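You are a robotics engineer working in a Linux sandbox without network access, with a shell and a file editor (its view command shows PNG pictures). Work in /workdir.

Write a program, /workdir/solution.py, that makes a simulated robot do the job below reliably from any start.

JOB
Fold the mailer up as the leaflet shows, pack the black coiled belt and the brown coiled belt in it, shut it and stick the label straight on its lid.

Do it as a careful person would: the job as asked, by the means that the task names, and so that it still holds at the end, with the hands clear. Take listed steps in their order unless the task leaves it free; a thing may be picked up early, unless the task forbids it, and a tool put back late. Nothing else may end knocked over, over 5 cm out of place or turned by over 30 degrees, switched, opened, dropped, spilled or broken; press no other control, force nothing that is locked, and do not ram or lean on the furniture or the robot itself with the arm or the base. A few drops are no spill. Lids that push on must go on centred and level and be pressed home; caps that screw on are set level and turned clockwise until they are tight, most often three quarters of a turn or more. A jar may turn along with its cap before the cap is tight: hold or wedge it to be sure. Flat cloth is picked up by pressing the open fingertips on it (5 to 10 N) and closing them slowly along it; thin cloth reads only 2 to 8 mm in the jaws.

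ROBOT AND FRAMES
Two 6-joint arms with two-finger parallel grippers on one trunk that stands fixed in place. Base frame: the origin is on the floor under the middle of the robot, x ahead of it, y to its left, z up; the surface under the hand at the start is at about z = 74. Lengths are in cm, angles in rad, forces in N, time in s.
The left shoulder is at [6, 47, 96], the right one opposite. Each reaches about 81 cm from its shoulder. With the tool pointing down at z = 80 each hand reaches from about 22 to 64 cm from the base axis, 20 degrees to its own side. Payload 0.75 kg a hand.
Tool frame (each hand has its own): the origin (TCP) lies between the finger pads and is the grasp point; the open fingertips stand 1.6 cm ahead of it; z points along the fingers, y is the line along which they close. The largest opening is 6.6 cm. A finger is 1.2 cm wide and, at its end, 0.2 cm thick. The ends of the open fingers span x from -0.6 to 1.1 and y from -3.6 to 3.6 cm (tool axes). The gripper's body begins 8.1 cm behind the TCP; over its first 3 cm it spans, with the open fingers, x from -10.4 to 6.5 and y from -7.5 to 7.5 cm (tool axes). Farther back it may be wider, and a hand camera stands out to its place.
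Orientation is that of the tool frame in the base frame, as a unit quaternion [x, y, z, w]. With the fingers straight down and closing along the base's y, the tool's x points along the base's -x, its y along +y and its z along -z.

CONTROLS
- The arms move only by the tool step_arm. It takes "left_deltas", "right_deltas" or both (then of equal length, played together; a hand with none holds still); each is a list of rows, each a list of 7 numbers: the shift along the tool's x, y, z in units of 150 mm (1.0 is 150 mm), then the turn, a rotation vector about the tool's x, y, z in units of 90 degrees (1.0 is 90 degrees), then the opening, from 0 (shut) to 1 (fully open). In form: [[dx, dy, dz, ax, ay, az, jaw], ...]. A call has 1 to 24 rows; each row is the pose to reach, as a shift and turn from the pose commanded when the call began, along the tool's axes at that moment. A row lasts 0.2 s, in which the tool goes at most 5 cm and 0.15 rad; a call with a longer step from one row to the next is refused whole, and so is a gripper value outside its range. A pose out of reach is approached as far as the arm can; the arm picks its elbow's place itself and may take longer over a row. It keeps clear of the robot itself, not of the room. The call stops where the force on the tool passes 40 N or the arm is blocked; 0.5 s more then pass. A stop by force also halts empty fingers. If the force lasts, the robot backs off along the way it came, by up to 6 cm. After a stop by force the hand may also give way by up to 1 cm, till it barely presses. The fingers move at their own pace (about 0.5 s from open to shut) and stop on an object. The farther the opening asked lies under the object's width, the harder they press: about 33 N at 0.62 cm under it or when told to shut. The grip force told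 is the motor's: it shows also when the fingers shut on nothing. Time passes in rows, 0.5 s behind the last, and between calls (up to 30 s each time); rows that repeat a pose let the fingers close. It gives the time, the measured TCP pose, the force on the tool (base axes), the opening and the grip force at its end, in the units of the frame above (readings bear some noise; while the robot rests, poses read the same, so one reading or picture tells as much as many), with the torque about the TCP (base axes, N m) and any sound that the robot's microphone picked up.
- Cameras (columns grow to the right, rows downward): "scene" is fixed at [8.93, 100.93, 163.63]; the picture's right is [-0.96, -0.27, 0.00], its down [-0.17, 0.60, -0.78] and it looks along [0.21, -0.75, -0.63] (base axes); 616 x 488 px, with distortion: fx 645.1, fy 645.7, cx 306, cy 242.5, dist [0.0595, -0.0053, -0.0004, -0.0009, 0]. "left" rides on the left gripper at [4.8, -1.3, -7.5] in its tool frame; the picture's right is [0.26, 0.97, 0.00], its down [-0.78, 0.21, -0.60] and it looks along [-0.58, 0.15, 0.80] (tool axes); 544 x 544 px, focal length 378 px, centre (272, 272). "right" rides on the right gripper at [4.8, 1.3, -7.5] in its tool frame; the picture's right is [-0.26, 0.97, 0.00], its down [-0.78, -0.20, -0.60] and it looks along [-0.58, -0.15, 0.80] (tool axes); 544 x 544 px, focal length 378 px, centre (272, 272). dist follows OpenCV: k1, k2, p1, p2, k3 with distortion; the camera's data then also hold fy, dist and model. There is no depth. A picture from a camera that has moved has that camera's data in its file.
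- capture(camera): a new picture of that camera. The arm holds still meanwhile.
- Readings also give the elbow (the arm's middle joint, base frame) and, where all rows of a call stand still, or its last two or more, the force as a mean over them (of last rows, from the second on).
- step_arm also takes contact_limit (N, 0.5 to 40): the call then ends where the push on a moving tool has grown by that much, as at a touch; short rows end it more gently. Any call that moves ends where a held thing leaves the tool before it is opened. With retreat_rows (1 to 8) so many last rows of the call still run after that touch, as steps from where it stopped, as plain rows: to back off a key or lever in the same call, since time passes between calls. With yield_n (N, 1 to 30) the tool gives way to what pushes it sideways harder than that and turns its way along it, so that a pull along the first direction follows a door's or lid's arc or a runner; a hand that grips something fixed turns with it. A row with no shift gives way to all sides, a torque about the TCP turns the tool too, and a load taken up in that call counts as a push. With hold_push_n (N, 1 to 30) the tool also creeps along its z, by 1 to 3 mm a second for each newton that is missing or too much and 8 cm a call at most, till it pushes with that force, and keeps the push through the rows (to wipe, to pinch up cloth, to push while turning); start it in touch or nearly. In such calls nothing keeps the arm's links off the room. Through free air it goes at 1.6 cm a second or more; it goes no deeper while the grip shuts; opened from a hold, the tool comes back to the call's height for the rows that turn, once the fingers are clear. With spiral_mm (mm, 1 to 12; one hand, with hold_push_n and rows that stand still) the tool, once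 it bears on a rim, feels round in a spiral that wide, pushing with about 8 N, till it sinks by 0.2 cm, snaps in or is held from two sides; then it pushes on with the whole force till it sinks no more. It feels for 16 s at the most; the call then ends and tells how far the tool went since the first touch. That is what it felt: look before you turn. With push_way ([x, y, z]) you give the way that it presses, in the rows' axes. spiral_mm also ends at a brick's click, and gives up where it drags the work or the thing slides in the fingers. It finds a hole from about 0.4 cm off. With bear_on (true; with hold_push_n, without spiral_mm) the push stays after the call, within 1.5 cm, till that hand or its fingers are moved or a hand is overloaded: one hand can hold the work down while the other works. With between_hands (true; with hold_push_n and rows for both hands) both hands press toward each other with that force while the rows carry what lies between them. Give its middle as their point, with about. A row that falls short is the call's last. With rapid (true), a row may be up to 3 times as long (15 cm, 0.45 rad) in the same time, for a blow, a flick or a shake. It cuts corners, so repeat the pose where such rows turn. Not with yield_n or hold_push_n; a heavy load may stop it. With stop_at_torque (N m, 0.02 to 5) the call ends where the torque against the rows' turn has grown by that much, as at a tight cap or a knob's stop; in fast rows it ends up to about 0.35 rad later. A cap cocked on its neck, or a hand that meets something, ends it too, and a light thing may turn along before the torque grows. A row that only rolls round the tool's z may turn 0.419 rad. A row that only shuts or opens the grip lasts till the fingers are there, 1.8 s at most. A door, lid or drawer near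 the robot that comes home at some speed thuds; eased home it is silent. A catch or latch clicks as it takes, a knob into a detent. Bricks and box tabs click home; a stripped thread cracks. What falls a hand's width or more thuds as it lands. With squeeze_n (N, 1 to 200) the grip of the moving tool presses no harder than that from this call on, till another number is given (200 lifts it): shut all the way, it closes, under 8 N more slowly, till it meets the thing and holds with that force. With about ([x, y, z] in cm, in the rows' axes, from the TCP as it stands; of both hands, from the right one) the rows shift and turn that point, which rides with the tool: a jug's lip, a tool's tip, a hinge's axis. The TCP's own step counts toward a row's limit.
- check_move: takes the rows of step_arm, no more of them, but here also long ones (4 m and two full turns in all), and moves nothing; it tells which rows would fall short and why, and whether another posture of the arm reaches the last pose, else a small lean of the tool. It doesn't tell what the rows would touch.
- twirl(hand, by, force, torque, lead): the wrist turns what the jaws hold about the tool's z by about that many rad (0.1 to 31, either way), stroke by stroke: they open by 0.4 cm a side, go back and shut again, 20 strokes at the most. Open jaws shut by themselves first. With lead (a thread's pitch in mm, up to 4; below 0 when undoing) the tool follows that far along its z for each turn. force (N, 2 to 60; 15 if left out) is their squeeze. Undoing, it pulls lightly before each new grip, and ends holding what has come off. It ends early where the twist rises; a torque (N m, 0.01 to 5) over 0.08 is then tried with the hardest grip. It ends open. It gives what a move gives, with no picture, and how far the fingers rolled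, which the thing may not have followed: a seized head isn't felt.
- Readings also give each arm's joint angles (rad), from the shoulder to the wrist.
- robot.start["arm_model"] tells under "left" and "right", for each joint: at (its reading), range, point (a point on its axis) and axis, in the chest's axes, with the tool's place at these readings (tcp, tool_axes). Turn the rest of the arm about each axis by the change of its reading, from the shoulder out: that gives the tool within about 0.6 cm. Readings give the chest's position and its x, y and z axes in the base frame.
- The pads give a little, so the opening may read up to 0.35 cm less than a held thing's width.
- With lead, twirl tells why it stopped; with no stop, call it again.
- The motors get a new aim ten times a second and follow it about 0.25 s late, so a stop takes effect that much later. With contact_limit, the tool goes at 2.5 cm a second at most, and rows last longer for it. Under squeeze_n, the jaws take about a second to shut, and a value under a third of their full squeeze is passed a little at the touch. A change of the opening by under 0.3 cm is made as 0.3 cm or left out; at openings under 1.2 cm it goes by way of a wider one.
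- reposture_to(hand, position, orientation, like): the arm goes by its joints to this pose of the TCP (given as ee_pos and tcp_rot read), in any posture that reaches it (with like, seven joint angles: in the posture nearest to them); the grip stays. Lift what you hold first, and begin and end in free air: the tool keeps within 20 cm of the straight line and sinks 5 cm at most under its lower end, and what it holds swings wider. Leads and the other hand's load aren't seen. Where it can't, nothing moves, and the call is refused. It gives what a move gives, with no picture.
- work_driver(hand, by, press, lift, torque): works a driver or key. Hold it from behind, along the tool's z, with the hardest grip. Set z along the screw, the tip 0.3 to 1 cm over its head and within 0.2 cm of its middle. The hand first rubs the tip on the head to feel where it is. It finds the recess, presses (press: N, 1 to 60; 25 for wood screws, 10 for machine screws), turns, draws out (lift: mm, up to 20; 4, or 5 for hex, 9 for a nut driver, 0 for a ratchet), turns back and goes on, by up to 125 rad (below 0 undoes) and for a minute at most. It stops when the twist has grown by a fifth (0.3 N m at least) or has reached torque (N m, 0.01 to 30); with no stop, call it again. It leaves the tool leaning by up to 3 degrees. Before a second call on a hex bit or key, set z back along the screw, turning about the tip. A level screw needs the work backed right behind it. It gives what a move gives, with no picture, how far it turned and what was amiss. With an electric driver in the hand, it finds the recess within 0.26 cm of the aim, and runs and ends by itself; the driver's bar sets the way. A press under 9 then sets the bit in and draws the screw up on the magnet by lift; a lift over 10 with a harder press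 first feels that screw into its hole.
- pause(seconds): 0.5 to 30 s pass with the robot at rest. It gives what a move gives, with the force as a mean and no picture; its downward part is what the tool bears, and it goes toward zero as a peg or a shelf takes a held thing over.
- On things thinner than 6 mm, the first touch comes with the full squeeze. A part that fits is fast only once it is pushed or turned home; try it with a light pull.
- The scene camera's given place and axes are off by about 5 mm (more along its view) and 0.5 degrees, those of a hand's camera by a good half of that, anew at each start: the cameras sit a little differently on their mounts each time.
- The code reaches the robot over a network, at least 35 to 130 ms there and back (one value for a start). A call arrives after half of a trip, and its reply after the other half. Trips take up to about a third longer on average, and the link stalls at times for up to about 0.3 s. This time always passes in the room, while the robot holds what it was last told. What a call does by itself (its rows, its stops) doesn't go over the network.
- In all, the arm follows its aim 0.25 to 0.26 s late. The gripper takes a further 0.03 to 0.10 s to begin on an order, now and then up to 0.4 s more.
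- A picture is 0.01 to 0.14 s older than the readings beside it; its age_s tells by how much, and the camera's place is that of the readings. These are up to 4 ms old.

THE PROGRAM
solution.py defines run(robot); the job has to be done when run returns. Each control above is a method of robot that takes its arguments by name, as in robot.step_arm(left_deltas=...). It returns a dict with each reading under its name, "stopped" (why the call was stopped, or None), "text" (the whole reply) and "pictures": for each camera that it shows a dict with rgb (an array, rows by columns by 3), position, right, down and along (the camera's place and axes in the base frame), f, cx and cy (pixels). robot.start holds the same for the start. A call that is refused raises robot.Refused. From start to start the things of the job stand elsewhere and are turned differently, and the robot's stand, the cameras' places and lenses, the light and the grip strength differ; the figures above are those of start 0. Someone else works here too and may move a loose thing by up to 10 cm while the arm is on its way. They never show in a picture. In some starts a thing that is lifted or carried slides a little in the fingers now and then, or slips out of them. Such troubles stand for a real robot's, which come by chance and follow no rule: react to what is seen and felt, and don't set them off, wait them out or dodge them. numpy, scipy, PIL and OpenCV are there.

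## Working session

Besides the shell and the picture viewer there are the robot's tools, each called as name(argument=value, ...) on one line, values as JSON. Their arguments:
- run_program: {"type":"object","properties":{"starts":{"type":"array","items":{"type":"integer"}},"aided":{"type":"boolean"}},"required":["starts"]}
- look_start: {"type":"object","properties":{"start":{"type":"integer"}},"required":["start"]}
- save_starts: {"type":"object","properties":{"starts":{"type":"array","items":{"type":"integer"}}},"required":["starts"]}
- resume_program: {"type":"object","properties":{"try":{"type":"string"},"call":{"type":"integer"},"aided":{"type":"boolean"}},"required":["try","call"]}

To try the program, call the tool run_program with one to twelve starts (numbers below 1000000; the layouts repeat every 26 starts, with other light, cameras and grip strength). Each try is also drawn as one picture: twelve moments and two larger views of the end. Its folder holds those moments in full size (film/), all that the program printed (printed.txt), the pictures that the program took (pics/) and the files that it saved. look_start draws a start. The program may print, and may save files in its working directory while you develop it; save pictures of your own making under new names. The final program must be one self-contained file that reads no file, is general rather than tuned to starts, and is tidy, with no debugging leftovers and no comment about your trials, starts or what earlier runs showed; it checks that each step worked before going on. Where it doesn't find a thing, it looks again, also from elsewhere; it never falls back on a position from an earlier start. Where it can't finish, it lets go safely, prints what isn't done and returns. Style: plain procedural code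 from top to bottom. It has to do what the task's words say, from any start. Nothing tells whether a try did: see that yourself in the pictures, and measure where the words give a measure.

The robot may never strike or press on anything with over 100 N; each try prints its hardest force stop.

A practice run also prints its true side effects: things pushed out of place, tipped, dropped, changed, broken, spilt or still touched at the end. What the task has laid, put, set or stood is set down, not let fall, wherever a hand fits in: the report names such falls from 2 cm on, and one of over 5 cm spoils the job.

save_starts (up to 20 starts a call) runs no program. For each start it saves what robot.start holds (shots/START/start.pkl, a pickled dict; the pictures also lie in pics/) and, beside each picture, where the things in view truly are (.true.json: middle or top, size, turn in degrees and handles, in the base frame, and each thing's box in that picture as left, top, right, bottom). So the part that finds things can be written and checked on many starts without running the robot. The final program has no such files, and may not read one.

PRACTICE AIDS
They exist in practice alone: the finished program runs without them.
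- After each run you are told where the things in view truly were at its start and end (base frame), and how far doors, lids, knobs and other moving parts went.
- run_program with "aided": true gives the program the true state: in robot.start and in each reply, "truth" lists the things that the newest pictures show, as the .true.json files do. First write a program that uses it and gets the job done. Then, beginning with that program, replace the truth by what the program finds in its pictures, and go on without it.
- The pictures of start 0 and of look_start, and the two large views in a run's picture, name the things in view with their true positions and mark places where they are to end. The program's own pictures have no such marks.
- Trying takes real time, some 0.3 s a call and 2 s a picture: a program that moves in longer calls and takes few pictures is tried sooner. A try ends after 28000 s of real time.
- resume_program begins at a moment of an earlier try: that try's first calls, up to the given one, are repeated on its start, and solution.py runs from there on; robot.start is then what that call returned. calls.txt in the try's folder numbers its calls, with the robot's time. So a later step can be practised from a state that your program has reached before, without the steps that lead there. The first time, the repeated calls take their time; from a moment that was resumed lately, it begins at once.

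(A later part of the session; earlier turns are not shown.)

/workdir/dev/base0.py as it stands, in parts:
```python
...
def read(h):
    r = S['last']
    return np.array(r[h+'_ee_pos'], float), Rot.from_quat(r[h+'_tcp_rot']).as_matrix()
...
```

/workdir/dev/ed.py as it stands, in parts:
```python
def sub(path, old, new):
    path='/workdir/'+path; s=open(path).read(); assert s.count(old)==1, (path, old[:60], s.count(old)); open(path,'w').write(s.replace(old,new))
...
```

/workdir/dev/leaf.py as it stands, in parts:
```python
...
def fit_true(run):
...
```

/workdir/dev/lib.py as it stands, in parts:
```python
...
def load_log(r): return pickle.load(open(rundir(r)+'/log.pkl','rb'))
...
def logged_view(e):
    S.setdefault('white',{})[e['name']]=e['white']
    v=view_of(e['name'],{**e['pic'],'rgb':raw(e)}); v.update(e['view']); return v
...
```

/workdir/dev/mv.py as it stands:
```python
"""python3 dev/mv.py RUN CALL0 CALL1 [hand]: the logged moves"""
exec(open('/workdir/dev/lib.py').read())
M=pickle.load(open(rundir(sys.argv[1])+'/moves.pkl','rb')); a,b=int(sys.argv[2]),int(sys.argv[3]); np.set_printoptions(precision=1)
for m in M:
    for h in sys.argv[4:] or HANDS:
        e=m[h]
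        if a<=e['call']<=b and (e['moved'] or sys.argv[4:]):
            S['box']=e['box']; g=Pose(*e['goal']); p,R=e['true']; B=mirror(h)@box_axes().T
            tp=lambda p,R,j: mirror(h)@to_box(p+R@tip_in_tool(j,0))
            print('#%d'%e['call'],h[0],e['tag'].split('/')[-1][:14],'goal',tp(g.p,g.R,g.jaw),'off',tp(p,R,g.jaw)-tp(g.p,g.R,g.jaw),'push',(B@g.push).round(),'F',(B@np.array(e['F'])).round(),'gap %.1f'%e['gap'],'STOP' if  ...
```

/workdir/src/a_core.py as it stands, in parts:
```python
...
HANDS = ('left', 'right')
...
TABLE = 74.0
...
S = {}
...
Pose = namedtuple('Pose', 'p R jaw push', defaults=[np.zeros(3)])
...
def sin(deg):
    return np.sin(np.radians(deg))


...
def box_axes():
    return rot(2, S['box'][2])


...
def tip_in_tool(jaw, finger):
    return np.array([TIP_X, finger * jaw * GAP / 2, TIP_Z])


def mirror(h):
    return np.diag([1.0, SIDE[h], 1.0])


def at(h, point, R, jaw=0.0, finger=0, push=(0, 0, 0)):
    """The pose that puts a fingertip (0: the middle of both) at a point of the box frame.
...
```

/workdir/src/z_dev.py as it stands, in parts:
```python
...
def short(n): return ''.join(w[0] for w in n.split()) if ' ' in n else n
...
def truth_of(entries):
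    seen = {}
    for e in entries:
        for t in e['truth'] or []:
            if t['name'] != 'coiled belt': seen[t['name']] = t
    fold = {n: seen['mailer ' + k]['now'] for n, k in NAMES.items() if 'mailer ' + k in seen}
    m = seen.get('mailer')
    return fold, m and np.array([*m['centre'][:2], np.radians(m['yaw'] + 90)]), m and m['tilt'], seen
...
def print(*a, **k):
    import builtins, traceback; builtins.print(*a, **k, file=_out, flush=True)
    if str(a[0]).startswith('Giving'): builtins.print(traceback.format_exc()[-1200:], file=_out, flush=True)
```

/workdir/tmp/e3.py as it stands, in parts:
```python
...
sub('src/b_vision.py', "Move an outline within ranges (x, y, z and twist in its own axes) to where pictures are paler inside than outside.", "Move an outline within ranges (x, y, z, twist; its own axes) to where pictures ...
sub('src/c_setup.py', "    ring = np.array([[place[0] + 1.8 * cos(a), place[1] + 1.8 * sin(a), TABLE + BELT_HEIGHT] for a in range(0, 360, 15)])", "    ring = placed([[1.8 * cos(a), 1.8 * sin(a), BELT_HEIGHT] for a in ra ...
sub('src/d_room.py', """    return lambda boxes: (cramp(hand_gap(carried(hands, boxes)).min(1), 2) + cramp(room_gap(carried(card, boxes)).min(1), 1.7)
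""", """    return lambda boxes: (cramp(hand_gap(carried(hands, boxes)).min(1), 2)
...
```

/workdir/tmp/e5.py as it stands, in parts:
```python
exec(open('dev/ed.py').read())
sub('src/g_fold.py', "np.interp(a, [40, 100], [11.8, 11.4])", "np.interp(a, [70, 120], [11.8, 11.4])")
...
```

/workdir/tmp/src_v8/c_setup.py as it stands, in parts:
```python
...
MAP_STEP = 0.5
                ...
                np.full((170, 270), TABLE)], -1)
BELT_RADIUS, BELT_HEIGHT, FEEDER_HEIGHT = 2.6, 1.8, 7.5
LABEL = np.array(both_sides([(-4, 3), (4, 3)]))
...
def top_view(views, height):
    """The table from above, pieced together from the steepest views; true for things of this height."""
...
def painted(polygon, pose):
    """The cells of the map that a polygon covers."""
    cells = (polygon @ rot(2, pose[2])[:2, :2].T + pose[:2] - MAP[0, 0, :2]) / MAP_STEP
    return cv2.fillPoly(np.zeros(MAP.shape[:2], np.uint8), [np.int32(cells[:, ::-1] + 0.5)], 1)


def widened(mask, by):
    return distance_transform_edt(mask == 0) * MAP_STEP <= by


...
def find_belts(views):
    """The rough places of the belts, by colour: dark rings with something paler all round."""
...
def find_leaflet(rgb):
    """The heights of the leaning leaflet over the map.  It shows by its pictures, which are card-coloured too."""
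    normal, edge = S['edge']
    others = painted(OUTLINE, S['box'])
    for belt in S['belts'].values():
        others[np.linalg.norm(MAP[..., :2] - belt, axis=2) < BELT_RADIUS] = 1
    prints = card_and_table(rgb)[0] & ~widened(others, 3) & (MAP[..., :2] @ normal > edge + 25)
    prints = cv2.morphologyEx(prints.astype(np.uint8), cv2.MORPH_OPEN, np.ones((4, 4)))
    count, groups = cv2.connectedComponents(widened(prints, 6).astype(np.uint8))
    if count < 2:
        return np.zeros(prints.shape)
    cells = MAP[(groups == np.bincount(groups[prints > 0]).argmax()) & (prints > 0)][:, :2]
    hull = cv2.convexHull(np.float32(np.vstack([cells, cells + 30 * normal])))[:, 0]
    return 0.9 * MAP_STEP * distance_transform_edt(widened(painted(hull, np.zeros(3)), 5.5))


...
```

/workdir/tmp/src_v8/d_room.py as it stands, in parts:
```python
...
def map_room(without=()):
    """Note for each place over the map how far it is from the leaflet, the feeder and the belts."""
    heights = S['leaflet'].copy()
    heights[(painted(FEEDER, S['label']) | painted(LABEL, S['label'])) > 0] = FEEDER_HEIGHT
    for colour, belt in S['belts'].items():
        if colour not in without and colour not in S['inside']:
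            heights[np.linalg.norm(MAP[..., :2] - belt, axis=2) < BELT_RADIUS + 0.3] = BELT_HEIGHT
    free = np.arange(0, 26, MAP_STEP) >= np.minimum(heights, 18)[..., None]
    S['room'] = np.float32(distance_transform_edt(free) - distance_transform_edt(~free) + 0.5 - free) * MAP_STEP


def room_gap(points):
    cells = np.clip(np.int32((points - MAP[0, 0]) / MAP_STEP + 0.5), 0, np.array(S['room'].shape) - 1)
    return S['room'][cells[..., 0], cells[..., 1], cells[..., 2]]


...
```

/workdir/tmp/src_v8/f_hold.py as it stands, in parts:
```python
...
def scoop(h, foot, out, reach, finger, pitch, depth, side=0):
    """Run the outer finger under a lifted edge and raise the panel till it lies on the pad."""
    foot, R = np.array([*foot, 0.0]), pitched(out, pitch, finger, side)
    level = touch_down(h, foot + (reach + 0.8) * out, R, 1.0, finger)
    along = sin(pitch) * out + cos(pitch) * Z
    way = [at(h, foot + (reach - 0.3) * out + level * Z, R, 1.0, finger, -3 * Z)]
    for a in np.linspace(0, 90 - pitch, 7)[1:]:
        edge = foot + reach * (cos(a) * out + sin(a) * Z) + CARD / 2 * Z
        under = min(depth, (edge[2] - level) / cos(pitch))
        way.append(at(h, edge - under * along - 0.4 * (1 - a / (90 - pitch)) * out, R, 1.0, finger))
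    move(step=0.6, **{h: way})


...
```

```bash
cd /workdir && python3 - <<'EOF'
import pickle, glob, numpy as np, re
np.set_printoptions(precision=1, suppress=True, linewidth=200)
for d in sorted(glob.glob('runs/096_*')+glob.glob('runs/098_*')+glob.glob('runs/105_*')):
    T=open(d+'/out.txt').read().split('\n'); row=[]
    for i,l in enumerate(T):
        if 'lift_side_wall/pry pry' in l:
            nxt=' '.join(T[i+1:i+4]); bad='STOP' if 'scoop t' in nxt and 'force' in nxt else 'FAIL' if 'lift side wall did not' in nxt else ''
            row.append(l.split('pry pry')[1]+' '+bad)
    print(d[10:],'|'.join(row))
EOF
sed -n '/^def roll_side_wall/,$p' src/g_fold.py | sed -n '/^def hold_for_side/,$p' | head -70
```

```text
tart286  -0.13 50.0 -0.68 | 0.02 50.0 0.17 
tart287  0.04 50.0 0.22 | 0.08 50.0 0.2 
tart288  -3.8 12.5 0.24 FAIL| -4.14 12.5 2.02 FAIL| -4.3 12.5 1.08 FAIL| -4.5 12.5 3.16 FAIL| -4.49 12.5 1.47 FAIL| -4.58 12.5 3.42 FAIL
tart290  -0.21 37.5 -0.66 | -0.03 50.0 0.22 
tart292  -0.04 37.5 -1.38 | -0.04 50.0 0.21 
tart293  0.06 50.0 0.25 | 0.04 37.5 -1.22 
tart294  -0.19 50.0 0.24 | -0.01 50.0 0.23 
tart296  -0.18 50.0 0.27 | -0.05 37.5 -1.48 
tart297  -0.09 50.0 0.23 | 0.1 50.0 0.22 
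tart298  0.04 50.0 0.19 | 0.03 50.0 0.15 
tart299  -0.04 37.5 -1.21 | -0.03 50.0 0.18 
tart300  -0.27 50.0 0.26 | -0.1 50.0 -0.79 
tart288  0.09 50.0 0.2 | 0.05 37.5 -2.31 
tart314  -0.09 37.5 -1.1 | 0.13 37.5 -2.16 
tart315  -0.2 50.0 0.16 FAIL| 0.08 50.0 -1.68 
tart317  -0.05 50.0 -0.81 | 0.01 50.0 0.18 
tart321  -0.12 50.0 -0.86 | 0.06 50.0 0.16 
tart327  0.11 50.0 0.2 | -0.0 50.0 0.12 
tart328  -0.02 50.0 0.25 | -0.04 50.0 0.23 
tart329  0.05 37.5 -1.18 | 0.25 50.0 0.13 
tart330  -0.09 50.0 0.23 | -0.03 50.0 0.17 
tart331  -0.04 50.0 0.25 | 0.12 50.0 0.15 
tart332  -0.02 50.0 0.14 | 0.03 50.0 -1.01 
tart336  -0.05 37.5 -1.15 | -0.01 50.0 0.15 
tart1013  0.04 50.0 0.19 | 0.28 50.0 -1.22 
tart1014  -0.07 50.0 -0.78 | -0.02 50.0 0.19 
tart1015  -0.22 37.5 -1.13 | 0.15 50.0 0.09 
tart1016  -0.23 50.0 0.22 STOP| -0.28 37.5 -0.95 STOP| -0.46 25.0 -1.59 STOP| -0.57 12.5 -2.42 | 0.17 50.0 -1.53 
tart1017  -0.18 37.5 -1.16 | 0.01 50.0 -1.46 
tart1018  -0.1 50.0 0.19 STOP| -0.22 25.0 -1.69 | 0.05 50.0 0.17 
tart1019  -0.13 50.0 -1.13 | -0.06 50.0 0.14 
tart1020  -0.02 37.5 -0.84 | -0.03 50.0 0.22 
tart1021  0.01 50.0 0.22 | 0.09 50.0 0.27 
tart1022  -0.07 50.0 0.25 | 0.13 50.0 0.17 
tart1023  -0.2 50.0 -0.78 | 0.06 50.0 0.17 
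tart1024  -0.05 50.0 0.24 | -0.07 50.0 0.28 
def hold_for_side(h):
    if h in S['locked']:
        grip_side_wall(h)
    else:
        hold(h, [-0.8, 7, CARD], leaning(-10, 42, 103), 26)


def right_long_walls(h):
    """A side only locks over ears whose walls stand nearly upright."""
    for name, step in (('front', right_front_wall), ('back', right_back_wall)):
        do(h, hold_for_side, step, lambda: S['locked'] or angle(h, name) > 82.5 - S['effort'])


def build_side(h):
    if OTHER[h] in S['locked']:
        take_over(OTHER[h])
    if not side_stands(h):
        do(h, hold_for_side, fold_ears, lambda: min(angle(h, 'front ear'), angle(h, 'back ear')) > 75)
        right_long_walls(h)
        do(h, hold_for_side, lift_side_wall, lambda: angle(h, 'outer') > 35 and angle(h, 'top') > 33,
           roll_side_wall, press_side_wall)
        right_long_walls(h)
        do(h, hold_for_side, roll_side_wall, lambda: side_stands(h))
    do(h, hold_for_side, press_side_wall, lambda: h in S['locked'] and side_stands(h))


# ---------------------------------------------------------------- the lid's flaps

def fold_tuck_flap(h):
    """Bend the flap so that it rests short of square and will spring against the front wall."""
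    grip = pinched(h, 'tuck', [23.2, 4.9, CARD / 2], frame([-sin(20), -cos(20), 0], Z))
    pinch(h, grip({}), 0.6, 5.5)
    bend(h, [{'tuck': 60, 'lid': -8}, {'tuck': 120 + 5 * S['effort'], 'lid': -15}], grip)
    wait(5)
    bend(h, [{'tuck': 70, 'lid': -5}], grip)
    let_go(h, 0.4, 6)


def fold_wing(h):
    def pushing(fold):
        a = fold['wing']
        point = [15.6, np.interp(a, [70, 120], [11.8, 11.4]), np.interp(a, [0, 40, 130], [-0.6, 0, -0.5])]
        lid = angle(h, 'lid') + 6 * cos(a) * np.clip(a / 30, 0, 1)
        return at(h, spot(h, 'wing', point, {**fold, 'lid': lid}), leaning(np.interp(a, [30, 130], [5, -22]), 55, 35),
                  push=np.interp(a, [0, 50, 100, 150], [0, 5, 5, 3]) * axes(h, 'wing', fold)[:, 2])
    start = {'wing': angle(h, 'wing') - 20}
    travel(h, drawn_back(pushing(start), 4))
    move(**{h: pushing(start)})
    expect(h, start)
    bend(h, [{'wing': 60}, {'wing': 165 + 3 * S['effort']}], pushing, step=1)
    wait(8)
    bend(h, [{'wing': 70}], pushing)
    expect(h, {'wing': 96})
    let_go(h, 0.0)


def fold_lid_flaps(h):
    take_over(OTHER[h])
    do(h, grip_side_wall, fold_tuck_flap, lambda: angle(h, 'tuck') > 52)
    do(h, grip_side_wall, fold_wing, lambda: angle(h, 'wing') > 86)
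```

```bash
cd /workdir && cat > tmp/v.py <<'EOF'
exec(open('/workdir/dev/lib.py').read())
for run,a,b in (('105_start1016',250,400),('105_start1018',255,330),('098_start315',200,330)):
    L=load_log(run); last=None
    for e in L:
        if a<=e['call']<=b and e['truth']:
            f,bx,tilt,_=truth_of([e]); r={short(n):round(v,1) for n,v in f.items() if n in('left outer','left top','left inner')}
            if len(r)==3 and r!=last: print(run[4:],e['call'],e['tag'][-25:],r, None if bx is None else (e['box']-bx)*[1,1,57.3]); last=r
EOF
python3 tmp/v.py; grep -n "lift side" -B3 runs/098_start315/out.txt | cut -c1-120; python3 dev/mv.py 105_start1016 288 301 left;  python3 dev/mv.py 105_start1016 378 398 left; python3 dev/mv.py 105_start1021 0 900 left | grep -B4 -A1 scoop | head -8
```

```text
start1016 281 fold_mailer/recover {'lo': 0.1, 'lt': -0.8, 'li': 6.5} [0.12 0.21 0.8 ]
start1016 317 fold_mailer/recover {'lo': 0.0, 'lt': 1.3, 'li': 12.0} [0.09 0.21 0.47]
start1016 352 fold_mailer/recover {'lo': 0.6, 'lt': 2.4, 'li': 13.6} [ 0.11  0.17 -0.04]
start1016 375 fold_mailer/build_side {'lo': 0.0, 'lt': 2.4, 'li': 13.6} [-0.1   0.77  0.06]
start1018 288 fold_mailer/recover {'lo': 0.1, 'lt': -0.5, 'li': 9.2} [-0.38 -0.4  -0.11]
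start315 288 fold_mailer/recover {'lo': 51.1, 'lt': 8.5, 'li': 8.6} [-0.54 -0.04 -0.2 ]
27-build_side/right_long_walls t=660 #252 |  
28-    lift_side_wall/pry pry -0.2 50.0 0.16
29-fold_mailer/build_side t=713 #274 | lt=6 
30:Trying to lock the left wall: lift side wall did not work
#288 l hold goal [-13.5  33.1  25.3] off [-0.3  0.3 -0.1] push [0. 0. 0.] F [ 3. -2. -0.] gap 6.6 
#289 l travel goal [-2.2 19.3  3.4] off [ 0.1 -0.   0.1] push [0. 0. 0.] F [-4.  4.  2.] gap 4.6 
#290 l touch_down goal [-2.2 19.3  1.6] off [ 0.   0.1 -0. ] push [0. 0. 0.] F [ 1. -0.  3.] gap 4.6 
#291 l touch_down goal [-2.2 19.3  0.1] off [-0.   0.1  0.2] push [0. 0. 0.] F [ 0.  3. 12.] gap 4.6 
#292 l pry goal [-2.2 18.4  0.3] off [ 0.1 -0.2  0.2] push [  1. -16. -10.] F [-3. 14.  3.] gap 4.8 
#293 l pry goal [-2.2 18.   1.4] off [ 0.3 -0.   0.1] push [  1. -16.  -1.] F [ 1. 13. -1.] gap 4.8 
#294 l pry goal [-2.2 17.7  2.4] off [0.4 0.  0. ] push [  1. -16.  -4.] F [-1. 13.  1.] gap 4.8 
#295 l pry goal [-2.2 17.1  3.3] off [-0.5 -1.4  0.2] push [  1. -15.  -7.] F [ 1.  4. -2.] gap 4.6 
#296 l pry goal [-2.2 19.6  4.8] off [ 0.  0. -0.] push [0. 0. 0.] F [ 5. -4. -4.] gap 4.6 
#297 l travel goal [-2.2 19.1  5.3] off [-0.  -0.  -0.2] push [0. 0. 0.] F [ 5. -2. -4.] gap 6.6 
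#298 l touch_down goal [-2.2 19.1  3.5] off [0.1 0.  0. ] push [0. 0. 0.] F [-1.  1.  3.] gap 6.6 
#299 l touch_down goal [-2.2 19.1  2. ] off [0.1 0.  0.2] push [0. 0. 0.] F [-7.  6. 12.] gap 6.5 
#300 l scoop goal [-1.6 18.6  2.2] off [0. 0. 0.] push [0. 0. 0.] F [ 2. -2.  1.] gap 6.5 STOP
#301 l scoop goal [-1.6 18.6  2.2] off [-0.  0.  0.] push [0. 0. 0.] F [ 0.  1. -1.] gap 6.6 
#378 l travel goal [-1.4 19.1 17.3] off [ 0.   0.1 -0.3] push [0. 0. 0.] F [-1. -0.  2.] gap 6.6 
#379 l touch_down goal [-1.4 19.1 17.3] off [ 0.   0.1 -0.3] push [0. 0. 0.] F [-1.  1.  1.] gap 6.6 
#380 l touch_down goal [-1.4 19.1 17.3] off [ 0.   0.1 -0.3] push [0. 0. 0.] F [-1.  1.  2.] gap 6.6 
#381 l hold goal [-1.4 19.1 17.3] off [-0.   0.1 -0.4] push [0. 0. 0.] F [-0.  0.  1.] gap 6.6 
#382 l travel goal [-2.2 19.3  3.4] off [-0.2 -0.1 -0.2] push [0. 0. 0.] F [ 1. -0.  2.] gap 4.6 
#383 l touch_down goal [-2.2 19.3  1.6] off [-0.3 -0.2 -0.1] push [0. 0. 0.] F [ 1. -1.  2.] gap 4.6 
#384 l touch_down goal [-2.2 19.3  0.2] off [-0.3 -0.1  0.1] push [0. 0. 0.] F [-1.  0.  9.] gap 4.6 
#385 l pry goal [-2.2 18.4  0.3] off [-0.1 -0.5  0.1] push [  1. -18. -10.] F [-4. 15.  2.] gap 4.8 
#386 l pry goal [-2.2 17.7  1.3] off [-0.8 -2.9  0.7] push [  1. -18.  -1.] F [ 1.  2. -2.] gap 4.6 
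#387 l pry goal [-2.2 19.6  4.8] off [-0.3  0.1 -0.2] push [0. 0. 0.] F [ 2. -2. -3.] gap 4.6 
#388 l travel goal [-2.2 19.1  5.3] off [ 0.  -0.   0.2] push [0. 0. 0.] F [ 4. -2. -2.] gap 6.6 
#389 l touch_down goal [-2.2 19.1  3.5] off [-0.2  0.1 -0.1] push [0. 0. 0.] F [-4.  2.  2.] gap 6.6 
#390 l touch_down goal [-2.2 19.1  2.1] off [0.  0.1 0.1] push [0. 0. 0.] F [-7.  3.  6.] gap 6.6 
#391 l scoop goal [-2.2 15.1  4.9] off [ 0.2  0.3 -0.2] push [0. 0. 0.] F [ 0.  2. -4.] gap 6.6 
#392 l lift_side_wall goal [-2.2  4.6  9.3] off [-0.1  0.  -0. ] push [-0. -1. -5.] F [-4.  4.  5.] gap 6.5 
#393 l lift_side_wall goal [-2.2  4.3  7.7] off [0.  0.  0.2] push [ 0.  2. -4.] F [ 0. -1.  9.] gap 6.5 
#395 l lift_side_wall goal [-2.2 11.7  8.5] off [-0.5 -0.8  0.2] push [-0. -5.  0.] F [-0. -0.  1.] gap 6.6 
#396 l let_go goal [-2.8 16.2 13.8] off [ 0.1  0.2 -0.3] push [0. 0. 0.] F [ 6. -1. -3.] gap 6.6 
#397 l travel goal [-7.1  6.9 22.8] off [-0.   0.1 -0.2] push [0. 0. 0.] F [ 1. -0. -3.] gap 6.6 
#87 l pry goal [ 7.6 12.   4.3] off [-0.1  0.1 -0.2] push [0. 0. 0.] F [ 4. -6. -2.] gap 4.5 
#88 l travel goal [ 7.4 11.2  5.3] off [ 0.   0.2 -0.2] push [0. 0. 0.] F [-2.  2.  2.] gap 6.4 
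#89 l touch_down goal [ 7.4 11.2  3.5] off [ 0.2  0.1 -0. ] push [0. 0. 0.] F [-5.  4.  3.] gap 6.4 
#90 l touch_down goal [ 7.4 11.2  2. ] off [0.1 0.1 0.1] push [0. 0. 0.] F [-4.  5.  4.] gap 6.4 
#91 l scoop goal [7.4 6.7 3.3] off [ 0.2  0.3 -0.2] push [0. 0. 0.] F [-2.  3. -4.] gap 6.4 
#92 l pick_up_back_w goal [7.4 9.4 1.4] off [ 0.3 -0.2  0.1] push [0. 0. 0.] F [ 7. -9.  0.] gap 0.2 
--
#240 l pry goal [-2.2 19.6  4.8] off [-0.1  0.1 -0. ] push [0. 0. 0.] F [ 5. -3. -4.] gap 4.7 
```

```bash
cd /workdir && cat > tmp/v.py <<'EOF'
exec(open('/workdir/dev/lib.py').read())
np.set_printoptions(precision=2)
rows=[]
for d in sorted(glob.glob('runs/098_*')+glob.glob('runs/105_*')):
    M=pickle.load(open(d+'/moves.pkl','rb'))
    for i,m in enumerate(M):
        for h in HANDS:
            e=m[h]
            if e['moved'] and e['tag'].endswith('scoop') and M[i-1][h]['tag'].endswith('touch_down'):
                b=M[i-1][h]; S['box']=b['box']; B=mirror(h)@box_axes().T; g=Pose(*b['goal']); p,R=b['true']
                z=min((p+R@tip_in_tool(g.jaw,f))[2] for f in (-1,1))-TABLE
                n=sum(M[i-k][h]['tag'].endswith('touch_down') for k in (1,2,3,4))
                rows.append((e['tag'].split('/')[-2][:9],h[0],d[14:],(B@np.array(b['F'])).round(),round(z,2),round(p[2]-g.p[2],2),n-1,(e['box']*[1,1,57.3]).round(),'STOP' if e['stopped'] else ''))
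for k in sorted(set(r[:2] for r in rows)):
    rs=[r for r in rows if r[:2]==k]; print(k,len(rs),'Fz',np.percentile([r[3][2] for r in rs],[0,50,100]),'z',np.percentile([r[4] for r in rs],[0,50,100]))
for r in sorted([r for r in rows if r[0]=='lift_side' and r[1]=='l'],key=lambda r:-r[3][2]): print(*r[2:])
EOF
python3 tmp/v.py; grep -n "scoop(" src/*.py
```

```text
('lift_side', 'l') 29 Fz [ 3. 12. 22.] z [0.02 0.15 0.25]
('lift_side', 'r') 24 Fz [ 2.  9. 18.] z [0.   0.14 0.33]
('pick_up_b', 'l') 23 Fz [ 4.  9. 12.] z [0.15 0.4  0.49]
('pick_up_b', 'r') 1 Fz [9. 9. 9.] z [0.35 0.35 0.35]
1018 [-15.   9.  22.] 0.21 0.55 1 [48.  6.  5.] 
321 [-11.  11.  18.] 0.18 0.27 1 [49. -0. 13.] 
314 [-7.  8. 16.] 0.22 0.4 1 [47.  6. 11.] 
329 [-12.   8.  16.] 0.16 0.32 1 [46.  9.  6.] 
1015 [-9.  6. 16.] 0.19 0.45 1 [38.  2. -2.] 
1016 [-8.  7. 16.] 0.09 0.28 1 [46.  6. 10.] STOP
315 [-9.  7. 14.] 0.15 0.37 1 [47.  5.  8.] 
1016 [-7.  8. 14.] 0.07 0.24 1 [46.  6. 10.] STOP
1017 [-10.   8.  14.] 0.12 0.34 1 [49.  4. 12.] 
1018 [-10.   5.  14.] 0.23 0.38 1 [48.  6.  5.] STOP
1020 [-9.  6. 14.] 0.18 0.34 1 [41.  1. -1.] 
1019 [-10.   7.  13.] 0.07 0.32 1 [41.  2. -1.] 
328 [-8.  5. 12.] 0.23 0.28 1 [37. -3. -8.] 
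331 [-8.  4. 12.] 0.11 0.27 1 [40.  6. -2.] 
1016 [-7.  6. 12.] 0.08 0.2 1 [46.  6. 10.] STOP
1022 [-8.  6. 12.] 0.08 0.26 1 [38. -6. -8.] 
1023 [-8.  8. 12.] 0.14 0.3 1 [49. -0. 13.] 
317 [-9.  5. 11.] 0.15 0.23 1 [42.  2.  1.] 
288 [-6.  3. 10.] 0.16 0.16 1 [45.  6.  3.] 
1024 [-8.  6. 10.] 0.18 0.2 1 [41. -0. -1.] 
315 [-6.  4.  8.] 0.16 0.07 1 [47.  6.  8.] 
332 [-6.  5.  8.] 0.25 0.12 1 [49. -1.  5.] 
330 [-6.  2.  7.] 0.12 0.26 1 [41.  4. -0.] 
327 [-7.  2.  6.] 0.13 0.13 1 [48. 11. -0.] 
1016 [-7.  3.  6.] 0.08 0.12 1 [46.  5.  2.] 
1021 [-4.  3.  5.] 0.02 0.09 1 [42.  6. -1.] 
336 [-3.  1.  4.] 0.09 0.08 1 [45.  8.  5.] 
1014 [-2.  2.  4.] 0.06 0.12 1 [49.  1. 12.] 
1013 [-2.  1.  3.] 0.25 0.15 1 [ 45.  -3. -14.] 
src/f_hold.py:240:def scoop(h, foot, out, reach, finger, pitch, depth, side=0):
src/g_fold.py:16:    scoop(h, [7.4, 8.48], Y, 4.57, 1, 35, 3.0, side=-35)
src/g_fold.py:167:    scoop(h, [-2.2, 15.4], Y, 5.4, 1, 40, 2.0)
```

```bash
cd /workdir && python3 - <<'EOF'
exec(open('dev/ed.py').read())
sub('src/c_setup.py', '''    hull = cv2.convexHull(np.float32(np.vstack([cells, cells + 30 * normal])))[:, 0]
    return 0.9 * MAP_STEP * distance_transform_edt(widened(painted(hull, np.zeros(3)), 5.5))
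''', '''    along = 2 * np.array([-normal[1], normal[0]])
    hull = cv2.convexHull(np.float32(np.vstack([cells - along, cells + along, cells + 30 * normal])))[:, 0]
    depth = MAP_STEP * sum(widened(painted(hull, np.r_[d * normal, 0]), 5.5) for d in np.arange(0, 18, MAP_STEP))
    return np.maximum(0.9 * depth, np.tan(np.radians(LEAFLET_SLOPE)) * (depth - 3.3))
''')
sub('src/c_setup.py', "BELT_RADIUS, BELT_HEIGHT, FEEDER_HEIGHT = 2.6, 1.8, 7.5", "BELT_RADIUS, BELT_HEIGHT, FEEDER_HEIGHT, LEAFLET_SLOPE = 2.6, 1.8, 7.5, 60")
sub('src/d_room.py', "free = np.arange(0, 26, MAP_STEP) >= np.minimum(heights, 18)[..., None]", "free = np.arange(0, 32, MAP_STEP) >= heights[..., None]")
sub('src/f_hold.py', '''        way.append(at(h, edge - under * along - 0.4 * (1 - a / (90 - pitch)) * out, R, 1.0, finger))
''', '''        point = edge - under * along - 0.4 * (1 - a / (90 - pitch)) * out
        way.append(at(h, [*point[:2], max(point[2], level + 0.3)], R, 1.0, finger))
''')
sub('src/f_hold.py', '''    """Run the outer finger under a lifted edge and raise the panel till it lies on the pad."""
''', '''    """Run the outer finger under a lifted edge and raise the panel till it lies on the pad.

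    The leaning fingertip leaves the table as soon as it is under the edge, or it would dig in.
    """
''')
sub('src/f_hold.py', "way = [at(h, foot + (reach - 0.3) * out + level * Z, R, 1.0, finger, -3 * Z)]", "way = [at(h, foot + (reach - 0.3) * out + level * Z, R, 1.0, finger, 2 * (S['effort'] - 1) * Z)]")
EOF
cat > tmp/v.py <<'EOF'
src=open('/workdir/dev/leaf.py').read().split("if __name__")[0]; exec(src)
for run in sys.argv[1:]:
    f=fit_true(run); L=load_log(run)
    first=[e for e in L if 'look_around' in e['tag']][-20:]; views=[logged_view(e) for e in first]
    S['box']=first[-1]['box']; S['belts']=find_belts(views); old=S['room']
    S['leaflet']=find_leaflet(top_view(views,0)); S['label']=np.array([0,0,0.]); S['belts']={}; t0=time.time(); map_room(); t0=time.time()-t0
    out=[]
    for u in (2,8,14,20,26):
        P=np.array([[*(f['o']+a*f['t']+u*.5*f['n']),TABLE+u*sin(60)] for a in (-21,-17,0,17,21)])
        out.append(' '.join('%4.1f'%g if p[0]<89 and p[1]>-59 else '  - ' for g,p in zip(room_gap(P),P)))
    print(run[9:].ljust(5),' |'.join(out),'%.1fs'%t0)
EOF
export OMP_NUM_THREADS=1; ls -d runs/105_* runs/098_* | sed 's/runs.//' | xargs -P 2 -n 12 python3 tmp/v.py 2>&1 | tail -30
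```

```text
1013   1.8 -0.8 -2.4 -1.6 -0.6 | 3.4  0.5 -0.5  0.2  1.0 | 3.1  0.5 -0.5 -0.2  0.5 | 3.2  0.9 -0.6 -0.2  0.9 | 3.4  0.5 -0.5 -0.2  1.2 1.2s
288    1.4 -1.0 -1.9 -0.9  0.2 | 3.2  0.9 -0.5  0.8  2.1 | 3.6  0.9 -0.5  0.5  1.6 | 4.1  1.2 -0.5  0.5  1.8 | 3.9  1.5 -0.5  0.2  1.6 0.9s
1014   2.2 -0.5 -0.9  0.6  1.9 | 3.5  1.5  1.2  2.6  3.7 | 3.6  1.2  0.9  2.7  4.2 | 3.8  1.5  1.2  2.8  4.3 | 3.6  1.5  1.2  2.7  4.3 0.9s
314    1.4 -1.2 -2.1 -1.0  0.2 | 3.2  0.9 -0.5  0.5  1.8 | 3.6  0.9 -0.5  0.5  1.4 | 4.1  1.2 -0.5  0.2  1.6 | 4.3  1.5 -0.6 -0.2  1.2 0.9s
315    0.8 -1.6 -1.6  0.2  1.5 | 1.8 -0.2  0.2  2.1  3.2 | 1.2 -0.2  0.2  2.2  3.8 | 1.5 -0.2  0.2  2.4  3.9 | 1.2 -0.2  0.2  2.2  4.1 0.8s
1015   1.4 -0.9 -1.6 -0.5  1.2 | 2.7  0.9  0.2  1.5  3.1 | 2.6  0.6  0.2  1.2  3.2 | 2.4  0.8  0.2  1.5  3.4 | 2.7  0.9  0.2  1.5  3.2 1.0s
317    1.8 -0.6 -1.6  0.2  1.8 | 3.2  1.2  0.2  2.1  3.4 | 3.3  0.9  0.2  2.0  3.8 | 3.4  1.2  0.2  2.2  3.9 | 3.3  1.2  0.2  2.1  3.8 0.9s
1016   2.4 -0.5 -1.9 -1.2 -0.2 | 4.1  1.6 -0.2  0.2  1.5 | 4.2  1.6 -0.2  0.2  1.2 | 4.7  1.8 -0.5 -0.2  1.2 | 5.0  2.1 -0.5  0.2  1.2 1.0s
321    1.4 -1.2 -2.2 -0.5  1.0 | 2.7  0.5 -0.5  1.2  2.8 | 2.6  0.5 -0.5  1.0  2.8 | 2.8  0.5 -0.5  1.2  3.1 | 2.7  0.5 -0.5  1.2  2.8 0.9s
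1017   1.8 -1.2 -1.9  0.2  1.5 | 2.2  0.2 -0.2  2.1  3.4 | 1.6 -0.2 -0.2  2.0  3.8 | 1.8 -0.2 -0.2  2.4  4.1 | 1.8 -0.2 -0.2  2.2  3.8 0.9s
1018   4.9  1.4 -1.6 -0.2  1.0 | 5.7  2.7  0.2  1.6  3.0 | 5.5  2.3  0.2  1.4  3.0 | 5.7  2.4  0.2  1.8  3.4 | 5.1  2.1  0.2  1.8  3.2 0.8s
327    5.2  2.0 -1.9 -0.5  0.5 | 6.5  3.0 -0.2  1.2  2.3 | 6.6  3.0 -0.2  1.0  2.2 | 7.1  3.5 -0.2  1.2  2.8 | 7.0  3.4 -0.2  1.2  2.7 0.9s
1019   0.6 -0.9 -1.9 -0.2  1.8 | 2.3  1.2 -0.2  1.5  3.4 | 2.6  0.9 -0.2  1.0  3.3 | 2.8  1.2 -0.2  1.2  3.4 | 2.7  1.2 -0.2  1.2  3.3 0.9s
328    1.4 -0.5 -1.9 -0.2  1.0 | 2.3  1.2 -0.5  1.9  3.1 | 1.9  0.6 -0.2  1.8  3.7 | 1.5  0.8 -0.2  2.2  4.1 | 1.5  0.2 -0.5  2.7  4.3 0.9s
1020   1.6 -0.9 -1.9 -0.2  1.8 | 3.0  0.9 -0.2  1.6  3.4 | 3.0  0.6 -0.2  1.4  3.6 | 3.4  1.2 -0.2  1.5  3.4 | 3.3  1.2 -0.2  1.5  3.3 1.1s
329    0.6 -0.9 -1.9 -0.5  1.5 | 2.3  1.2 -0.2  1.5  3.2 | 2.3  0.9 -0.2  1.2  3.3 | 2.4  1.2 -0.2  1.5  3.5 | 2.7  1.2 -0.2  1.2  3.0 0.9s
1021   0.6 -0.9 -1.2 -0.2  1.0 | 2.1  1.2  0.8  1.9  3.1 | 1.9  0.9  0.5  1.9  3.7 | 1.8  0.9  0.8  2.0  3.8 | 2.1  1.2  0.8  1.9  3.7 1.0s
330    1.8 -0.9 -2.2 -0.9  0.6 | 3.2  1.2 -0.5  0.8  2.3 | 3.3  0.6 -0.5  0.6  2.4 | 3.4  1.2 -0.5  0.8  2.4 | 3.6  1.2 -0.5  0.8  2.3 0.8s
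1022   1.4 -1.2 -1.6  0.2  1.5 | 2.7  0.5  0.2  2.1  3.2 | 2.3  0.2  0.2  2.3  3.8 | 2.4  0.2  0.2  2.4  3.9 | 2.3  0.2  0.2  2.3  3.8 0.9s
331    1.6 -0.9 -1.6 -0.2  1.5 | 3.0  0.9  0.2  1.8  3.2 | 3.0  0.6  0.2  1.6  3.4 | 3.1  0.9  0.2  1.8  3.5 | 3.0  1.3  1.2  3.3  4.6 0.8s
1023   1.4 -1.2 -1.9 -0.5  1.5 | 2.7  0.5 -0.2  1.2  3.2 | 2.6  0.5 -0.2  1.0  3.3 | 2.8  0.5 -0.2  1.2  3.4 | 2.3  0.2 -0.2  1.5  3.6 1.0s
332    1.4 -1.2 -1.9 -0.5  1.0 | 2.7  0.5 -0.2  1.2  2.8 | 2.6  0.5 -0.2  1.0  2.8 | 2.8  0.5 -0.2  1.2  3.0 | 3.1  2.2  2.2  2.3  4.3 1.0s
1024   1.6 -0.9 -1.9 -0.5  1.5 | 3.0  0.9 -0.2  1.5  3.2 | 3.3  0.9 -0.2  1.0  3.0 | 3.4  1.2 -0.2  1.2  3.1 | 3.3  1.2 -0.2  0.9  2.7 0.7s
336    5.2  1.4 -2.9 -1.6 -0.2 | 6.4  2.8 -1.8 -0.2  1.6 | 6.4  2.7 -1.8 -0.5  0.9 | 6.6  3.2 -1.8 -0.5  1.2 | 6.7  3.2 -1.8 -0.5  1.2 1.0s
```

```bash
cd /workdir && sed -i 's/along = 2 \* np.array(\[-normal\[1\], normal\[0\]\])/along = 6 * np.array([-normal[1], normal[0]])/' src/c_setup.py && export OMP_NUM_THREADS=1; ls -d runs/105_* runs/098_* | sed 's/runs.//' | xargs -P 2 -n 12 python3 tmp/v.py 2>&1 | cut -c1-90; cat dev/alldry.sh; ls dev; sed -n 1,60p dev/dry.py
```

```text
1013  -0.9 -2.1 -2.3 -1.6 -1.4 | 0.8 -0.6 -0.6 -0.2 -0.2 | 0.2 -0.5 -0.6 -0.2 -0.2 | 0.5 -
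288   -0.6 -1.6 -2.6 -1.9 -1.5 | 1.2  0.2 -0.9 -0.5  0.2 | 1.2  0.2 -0.9 -0.5  0.2 | 1.6  
1014  -0.5 -1.2 -0.9 -0.2  0.6 | 1.5  0.8  0.9  1.9  2.6 | 1.2  0.5  0.6  1.8  2.7 | 1.5  
314   -0.6 -1.9 -2.6 -2.1 -1.2 | 1.2  0.2 -0.9 -0.5  0.2 | 1.2  0.2 -1.0 -0.5 -0.2 | 1.6  
315   -1.9 -2.2 -1.6 -0.2  0.5 |-0.5 -0.5  0.2  1.9  2.4 |-0.5 -0.5  0.2  1.8  2.7 |-0.5 -
1015  -1.2 -1.6 -1.6 -1.2 -0.2 | 0.5  0.2  0.2  0.8  1.8 | 0.5  0.2  0.2  0.5  1.6 | 0.2  
317   -0.6 -1.6 -1.6 -0.5  0.2 | 1.2  0.2 -0.2  1.6  2.1 | 0.9  0.2 -0.2  1.3  2.0 | 1.2  
1016  -0.2 -1.2 -2.2 -2.2 -1.5 | 1.9  0.8 -0.6 -0.5 -0.2 | 1.9  0.5 -0.9 -0.5 -0.2 | 2.2  
321   -1.2 -1.9 -2.2 -1.5 -0.5 | 0.5 -0.2 -0.5  0.2  1.2 | 0.5 -0.2 -0.5  0.2  1.0 | 0.5 -
1017  -1.5 -2.2 -1.9 -0.9  0.5 |-0.2 -0.5 -0.5  1.2  2.4 |-0.5 -0.5 -0.5  0.9  2.4 |-0.5 -
327    1.6 -0.6 -1.6 -1.2 -0.5 | 3.3  0.9 -0.2  0.2  0.9 | 3.1  0.5 -0.2  0.2  0.6 | 3.7  
1018   1.2 -1.2 -1.9 -1.0  0.2 | 2.4  0.2 -0.2  0.8  1.9 | 2.3  0.2 -0.2  0.5  1.9 | 2.4  
328   -1.2 -1.6 -2.6 -0.5  0.5 | 0.2 -0.5 -1.0  1.6  2.6 | 0.2 -0.5 -0.9  1.3  2.7 |-0.2 -
1019  -0.9 -1.2 -1.9 -1.2 -0.5 | 1.2  0.8 -0.2  0.2  1.2 | 0.9  0.5 -0.2  0.2  0.6 | 1.2  
329   -0.9 -1.2 -1.9 -1.5 -0.2 | 1.2  0.5 -0.2  0.2  1.8 | 0.9  0.5 -0.2  0.2  1.6 | 1.2  
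1020  -0.9 -1.6 -1.9 -1.2 -0.2 | 0.9  0.2 -0.2  0.5  1.6 | 0.6  0.2 -0.2  0.5  1.4 | 1.2  
330   -0.5 -1.6 -2.2 -1.9 -0.9 | 1.2  0.2 -0.5 -0.2  0.8 | 1.0  0.2 -0.5 -0.2  0.6 | 1.2  
1021  -1.2 -1.2 -1.2 -0.5 -0.2 | 0.8  0.2  0.2  1.6  2.2 | 0.5  0.2  0.2  1.3  2.3 | 0.5  
331   -0.9 -1.6 -1.6 -0.9 -0.2 | 0.9  0.2  0.2  1.2  1.8 | 0.6  0.2  0.2  0.9  1.6 | 0.9  
1022  -1.2 -1.9 -1.6 -0.5  0.2 | 0.5 -0.2  0.2  1.6  2.1 | 0.2 -0.2  0.2  1.3  2.3 | 0.2 -
332   -1.2 -1.9 -1.9 -1.6 -0.5 | 0.5 -0.2 -0.2  0.2  1.2 | 0.5 -0.2 -0.2  0.2  1.0 | 0.5 -
1023  -1.2 -1.9 -1.9 -1.6 -0.5 | 0.5 -0.2 -0.2  0.2  1.2 | 0.5 -0.2 -0.2  0.2  1.0 | 0.5 -
336    1.6 -1.2 -3.1 -2.6 -1.5 | 3.0  0.5 -1.6 -0.9  0.2 | 3.0  0.2 -1.8 -0.9 -0.2 | 3.4  
1024  -0.9 -1.6 -1.9 -1.6 -0.5 | 0.9  0.2 -0.2  0.2  1.5 | 0.9  0.2 -0.5 -0.2  1.0 | 1.2  
#!/bin/bash
cd /workdir; export OMP_NUM_THREADS=1 OPENBLAS_NUM_THREADS=1; mkdir -p tmp/dry
L=${@:-$(seq 0 25)}
printf '%s\n' $L | xargs -P 2 -I{} sh -c 'python3 dev/dry.py {} -v > tmp/dry/{}.txt 2>&1'
python3 dev/drysum.py $L
aid.py
alldry.sh
base0.py
crop.py
drift.py
drift2.py
droop.py
dry.py
drysum.py
e1.py
e10.py
e11.py
e12.py
e13.py
e14.py
e15.py
e16.py
e17.py
e18.py
e19.py
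e2.py
e3.py
e4.py
e5.py
e6.py
e7.py
e8.py
e9.py
ed.py
f1.py
fing.py
fing2.py
fit0.py
fit1.py
fit2.py
fit3.py
foot.py
fp.py
full.py
g1.py
g2.py
geo.py
inside.py
kfit.py
kfit2.py
kfit3.py
kfit4.py
kin.py
leaf.py
lib.py
maps.py
mkdata.py
mkdry.py
mv.py
names.py
over.py
pics.py
presses.py
rect.py
rs.sh
s1.py
s2.py
search.py
sheet.py
sum.sh
tips.py
top.py
tops.py
tr.py
trall.py
trstat.py
x1.py
x2.py
x3.py
x4.py
x5.py
"""dry run of the whole job on an ideal robot: python3 dev/dry.py LAYOUT... [-v]"""
exec(open('/workdir/dev/lib.py').read())
DRY=True; LAY=pickle.load(open('/workdir/tmp/layouts.pkl','rb')); VERBOSE='-v' in sys.argv
class Fake:
    class Refused(Exception): pass
    def __init__(s,k):
        s.r=pickle.load(open('/workdir/shots/%d/start.pkl'%k,'rb')); s.pose={h:park_pose(h)[:2] for h in HANDS}; s.start=s.reply(); s.calls=0
    def reply(s):
        for h in HANDS: s.r[h+'_ee_pos']=list(s.pose[h][0]); s.r[h+'_tcp_rot']=list(Rotation.from_matrix(s.pose[h][1]).as_quat())
        s.r['stopped']=None; return dict(s.r)
    def step_arm(s,**k):
        s.calls+=1
        for h in HANDS:
            rows=k.get(h+'_deltas')
            if rows:
                p,R=s.pose[h]; a=np.array(rows); b=np.vstack([np.zeros(7),a]); Q=Rotation.from_rotvec(b[:,3:6]*np.pi/2)
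                if np.linalg.norm(np.diff(b[:,:3],axis=0),axis=1).max()*15>5 or (Q[:-1].inv()*Q[1:]).magnitude().max()>0.15: warn('REFUSED',h)
                s.pose[h]=(p+R@a[-1,:3]*15,R@Q[-1].as_matrix()); s.r[h+'_finger_gap']=5.1 if abs(a[-1,6]-0.65)<1e-6 else a[-1,6]*6.59; n=len(a)
        s.r['time_s']+=0.2*n+0.6; return {**s.reply(), **({'heard':'click'} if 'press_side' in tag(5) else {})}
    def reposture_to(s,hand,position,orientation,like): s.pose[hand]=(np.array(position),Rotation.from_quat(orientation).as_matrix()); return s.reply()
    def pause(s,seconds): s.r['time_s']+=seconds; return s.reply()
def command_for(h,pose): return pose.p,pose.R
def look(name): S['pics']=S.get('pics',0)+1; return None
def find_belts(views): return dict(S['belts'])
def check_path(h,path):
    t=tag(9); pts=np.array([hand_points(p) for p in path[::-1][::2]]); P=np.array([p.p for p in path]); R=np.array([p.R for p in path])
    sl=slack(h,P,R)
    if sl.min()<0.02: i=sl.argmin(); warn('SLACK',h,round(sl.min(),2),P[i],inverse(h,P[i],R[i]))
    g=hand_gap(pts)
    if g.min()<0.7 and not ('label' in t and 'travel' not in t): warn('ROOM',h,round(g.min(),1),pts[np.unravel_index(g.argmin(),g.shape)])
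    g=cKDTree(hand_points(S[OTHER[h]]['goal'])).query(pts,distance_upper_bound=3)[0]
    if g.min()<0.9: warn('HANDS',h,round(g.min(),1))
    if 'travel' in t:
        g=cKDTree(mailer_points()).query(pts,distance_upper_bound=3)[0]
        if g.min()<0.6: i=np.unravel_index(g.argmin(),g.shape); warn('BOX',h,round(g.min(),1),'row',len(path)-2*i[0],'of',len(path),to_box(pts[i]))
    g=room_gap(mailer_points())
    if g.min()<min(0.3,S['g0']-0.3) and 'carry' in t: warn('CARD','',round(g.min(),1),mailer_points()[g.argmin()])
_print=print
def print(*a,**k):
    if VERBOSE or not str(a[0]).startswith('  >>'): _print(*a,**k)
def look_around(): S.update(copy.deepcopy(LAY[K])); map_room(); S['g0']=room_gap(mailer_points()).min()
_move_belt=move_belt
def move_belt(colour,place):
    a=S['belts'][colour]; _move_belt(colour,place); print('  >> belt',a,S['belts'][colour])
def find_buckle(view,place): return None
def fit_label(views,middle,axes,ranges): return np.zeros(4)
_lower=lower_into_mailer
def belts_inside(view): return dict(S['dry inside'])
_pack_belt=pack_belt
def pack_belt(colour): S['packing']=colour; _pack_belt(colour)
def lower_into_mailer(h,y):
    _lower(h,y)
    if real(): S.setdefault('dry inside',{})[S['packing']]=y
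for K in [int(a) for a in sys.argv[1:] if a.isdigit()]:
    WARNED.clear(); r=Fake(K); t0=time.time(); _print('== layout',K)
    try: run(r)
    except Trouble as e: _print('TROUBLE',e)
    worst={}
    for (kind,who,t),v in WARNED.items():
        key=(kind,who,t if VERBOSE else '')
```

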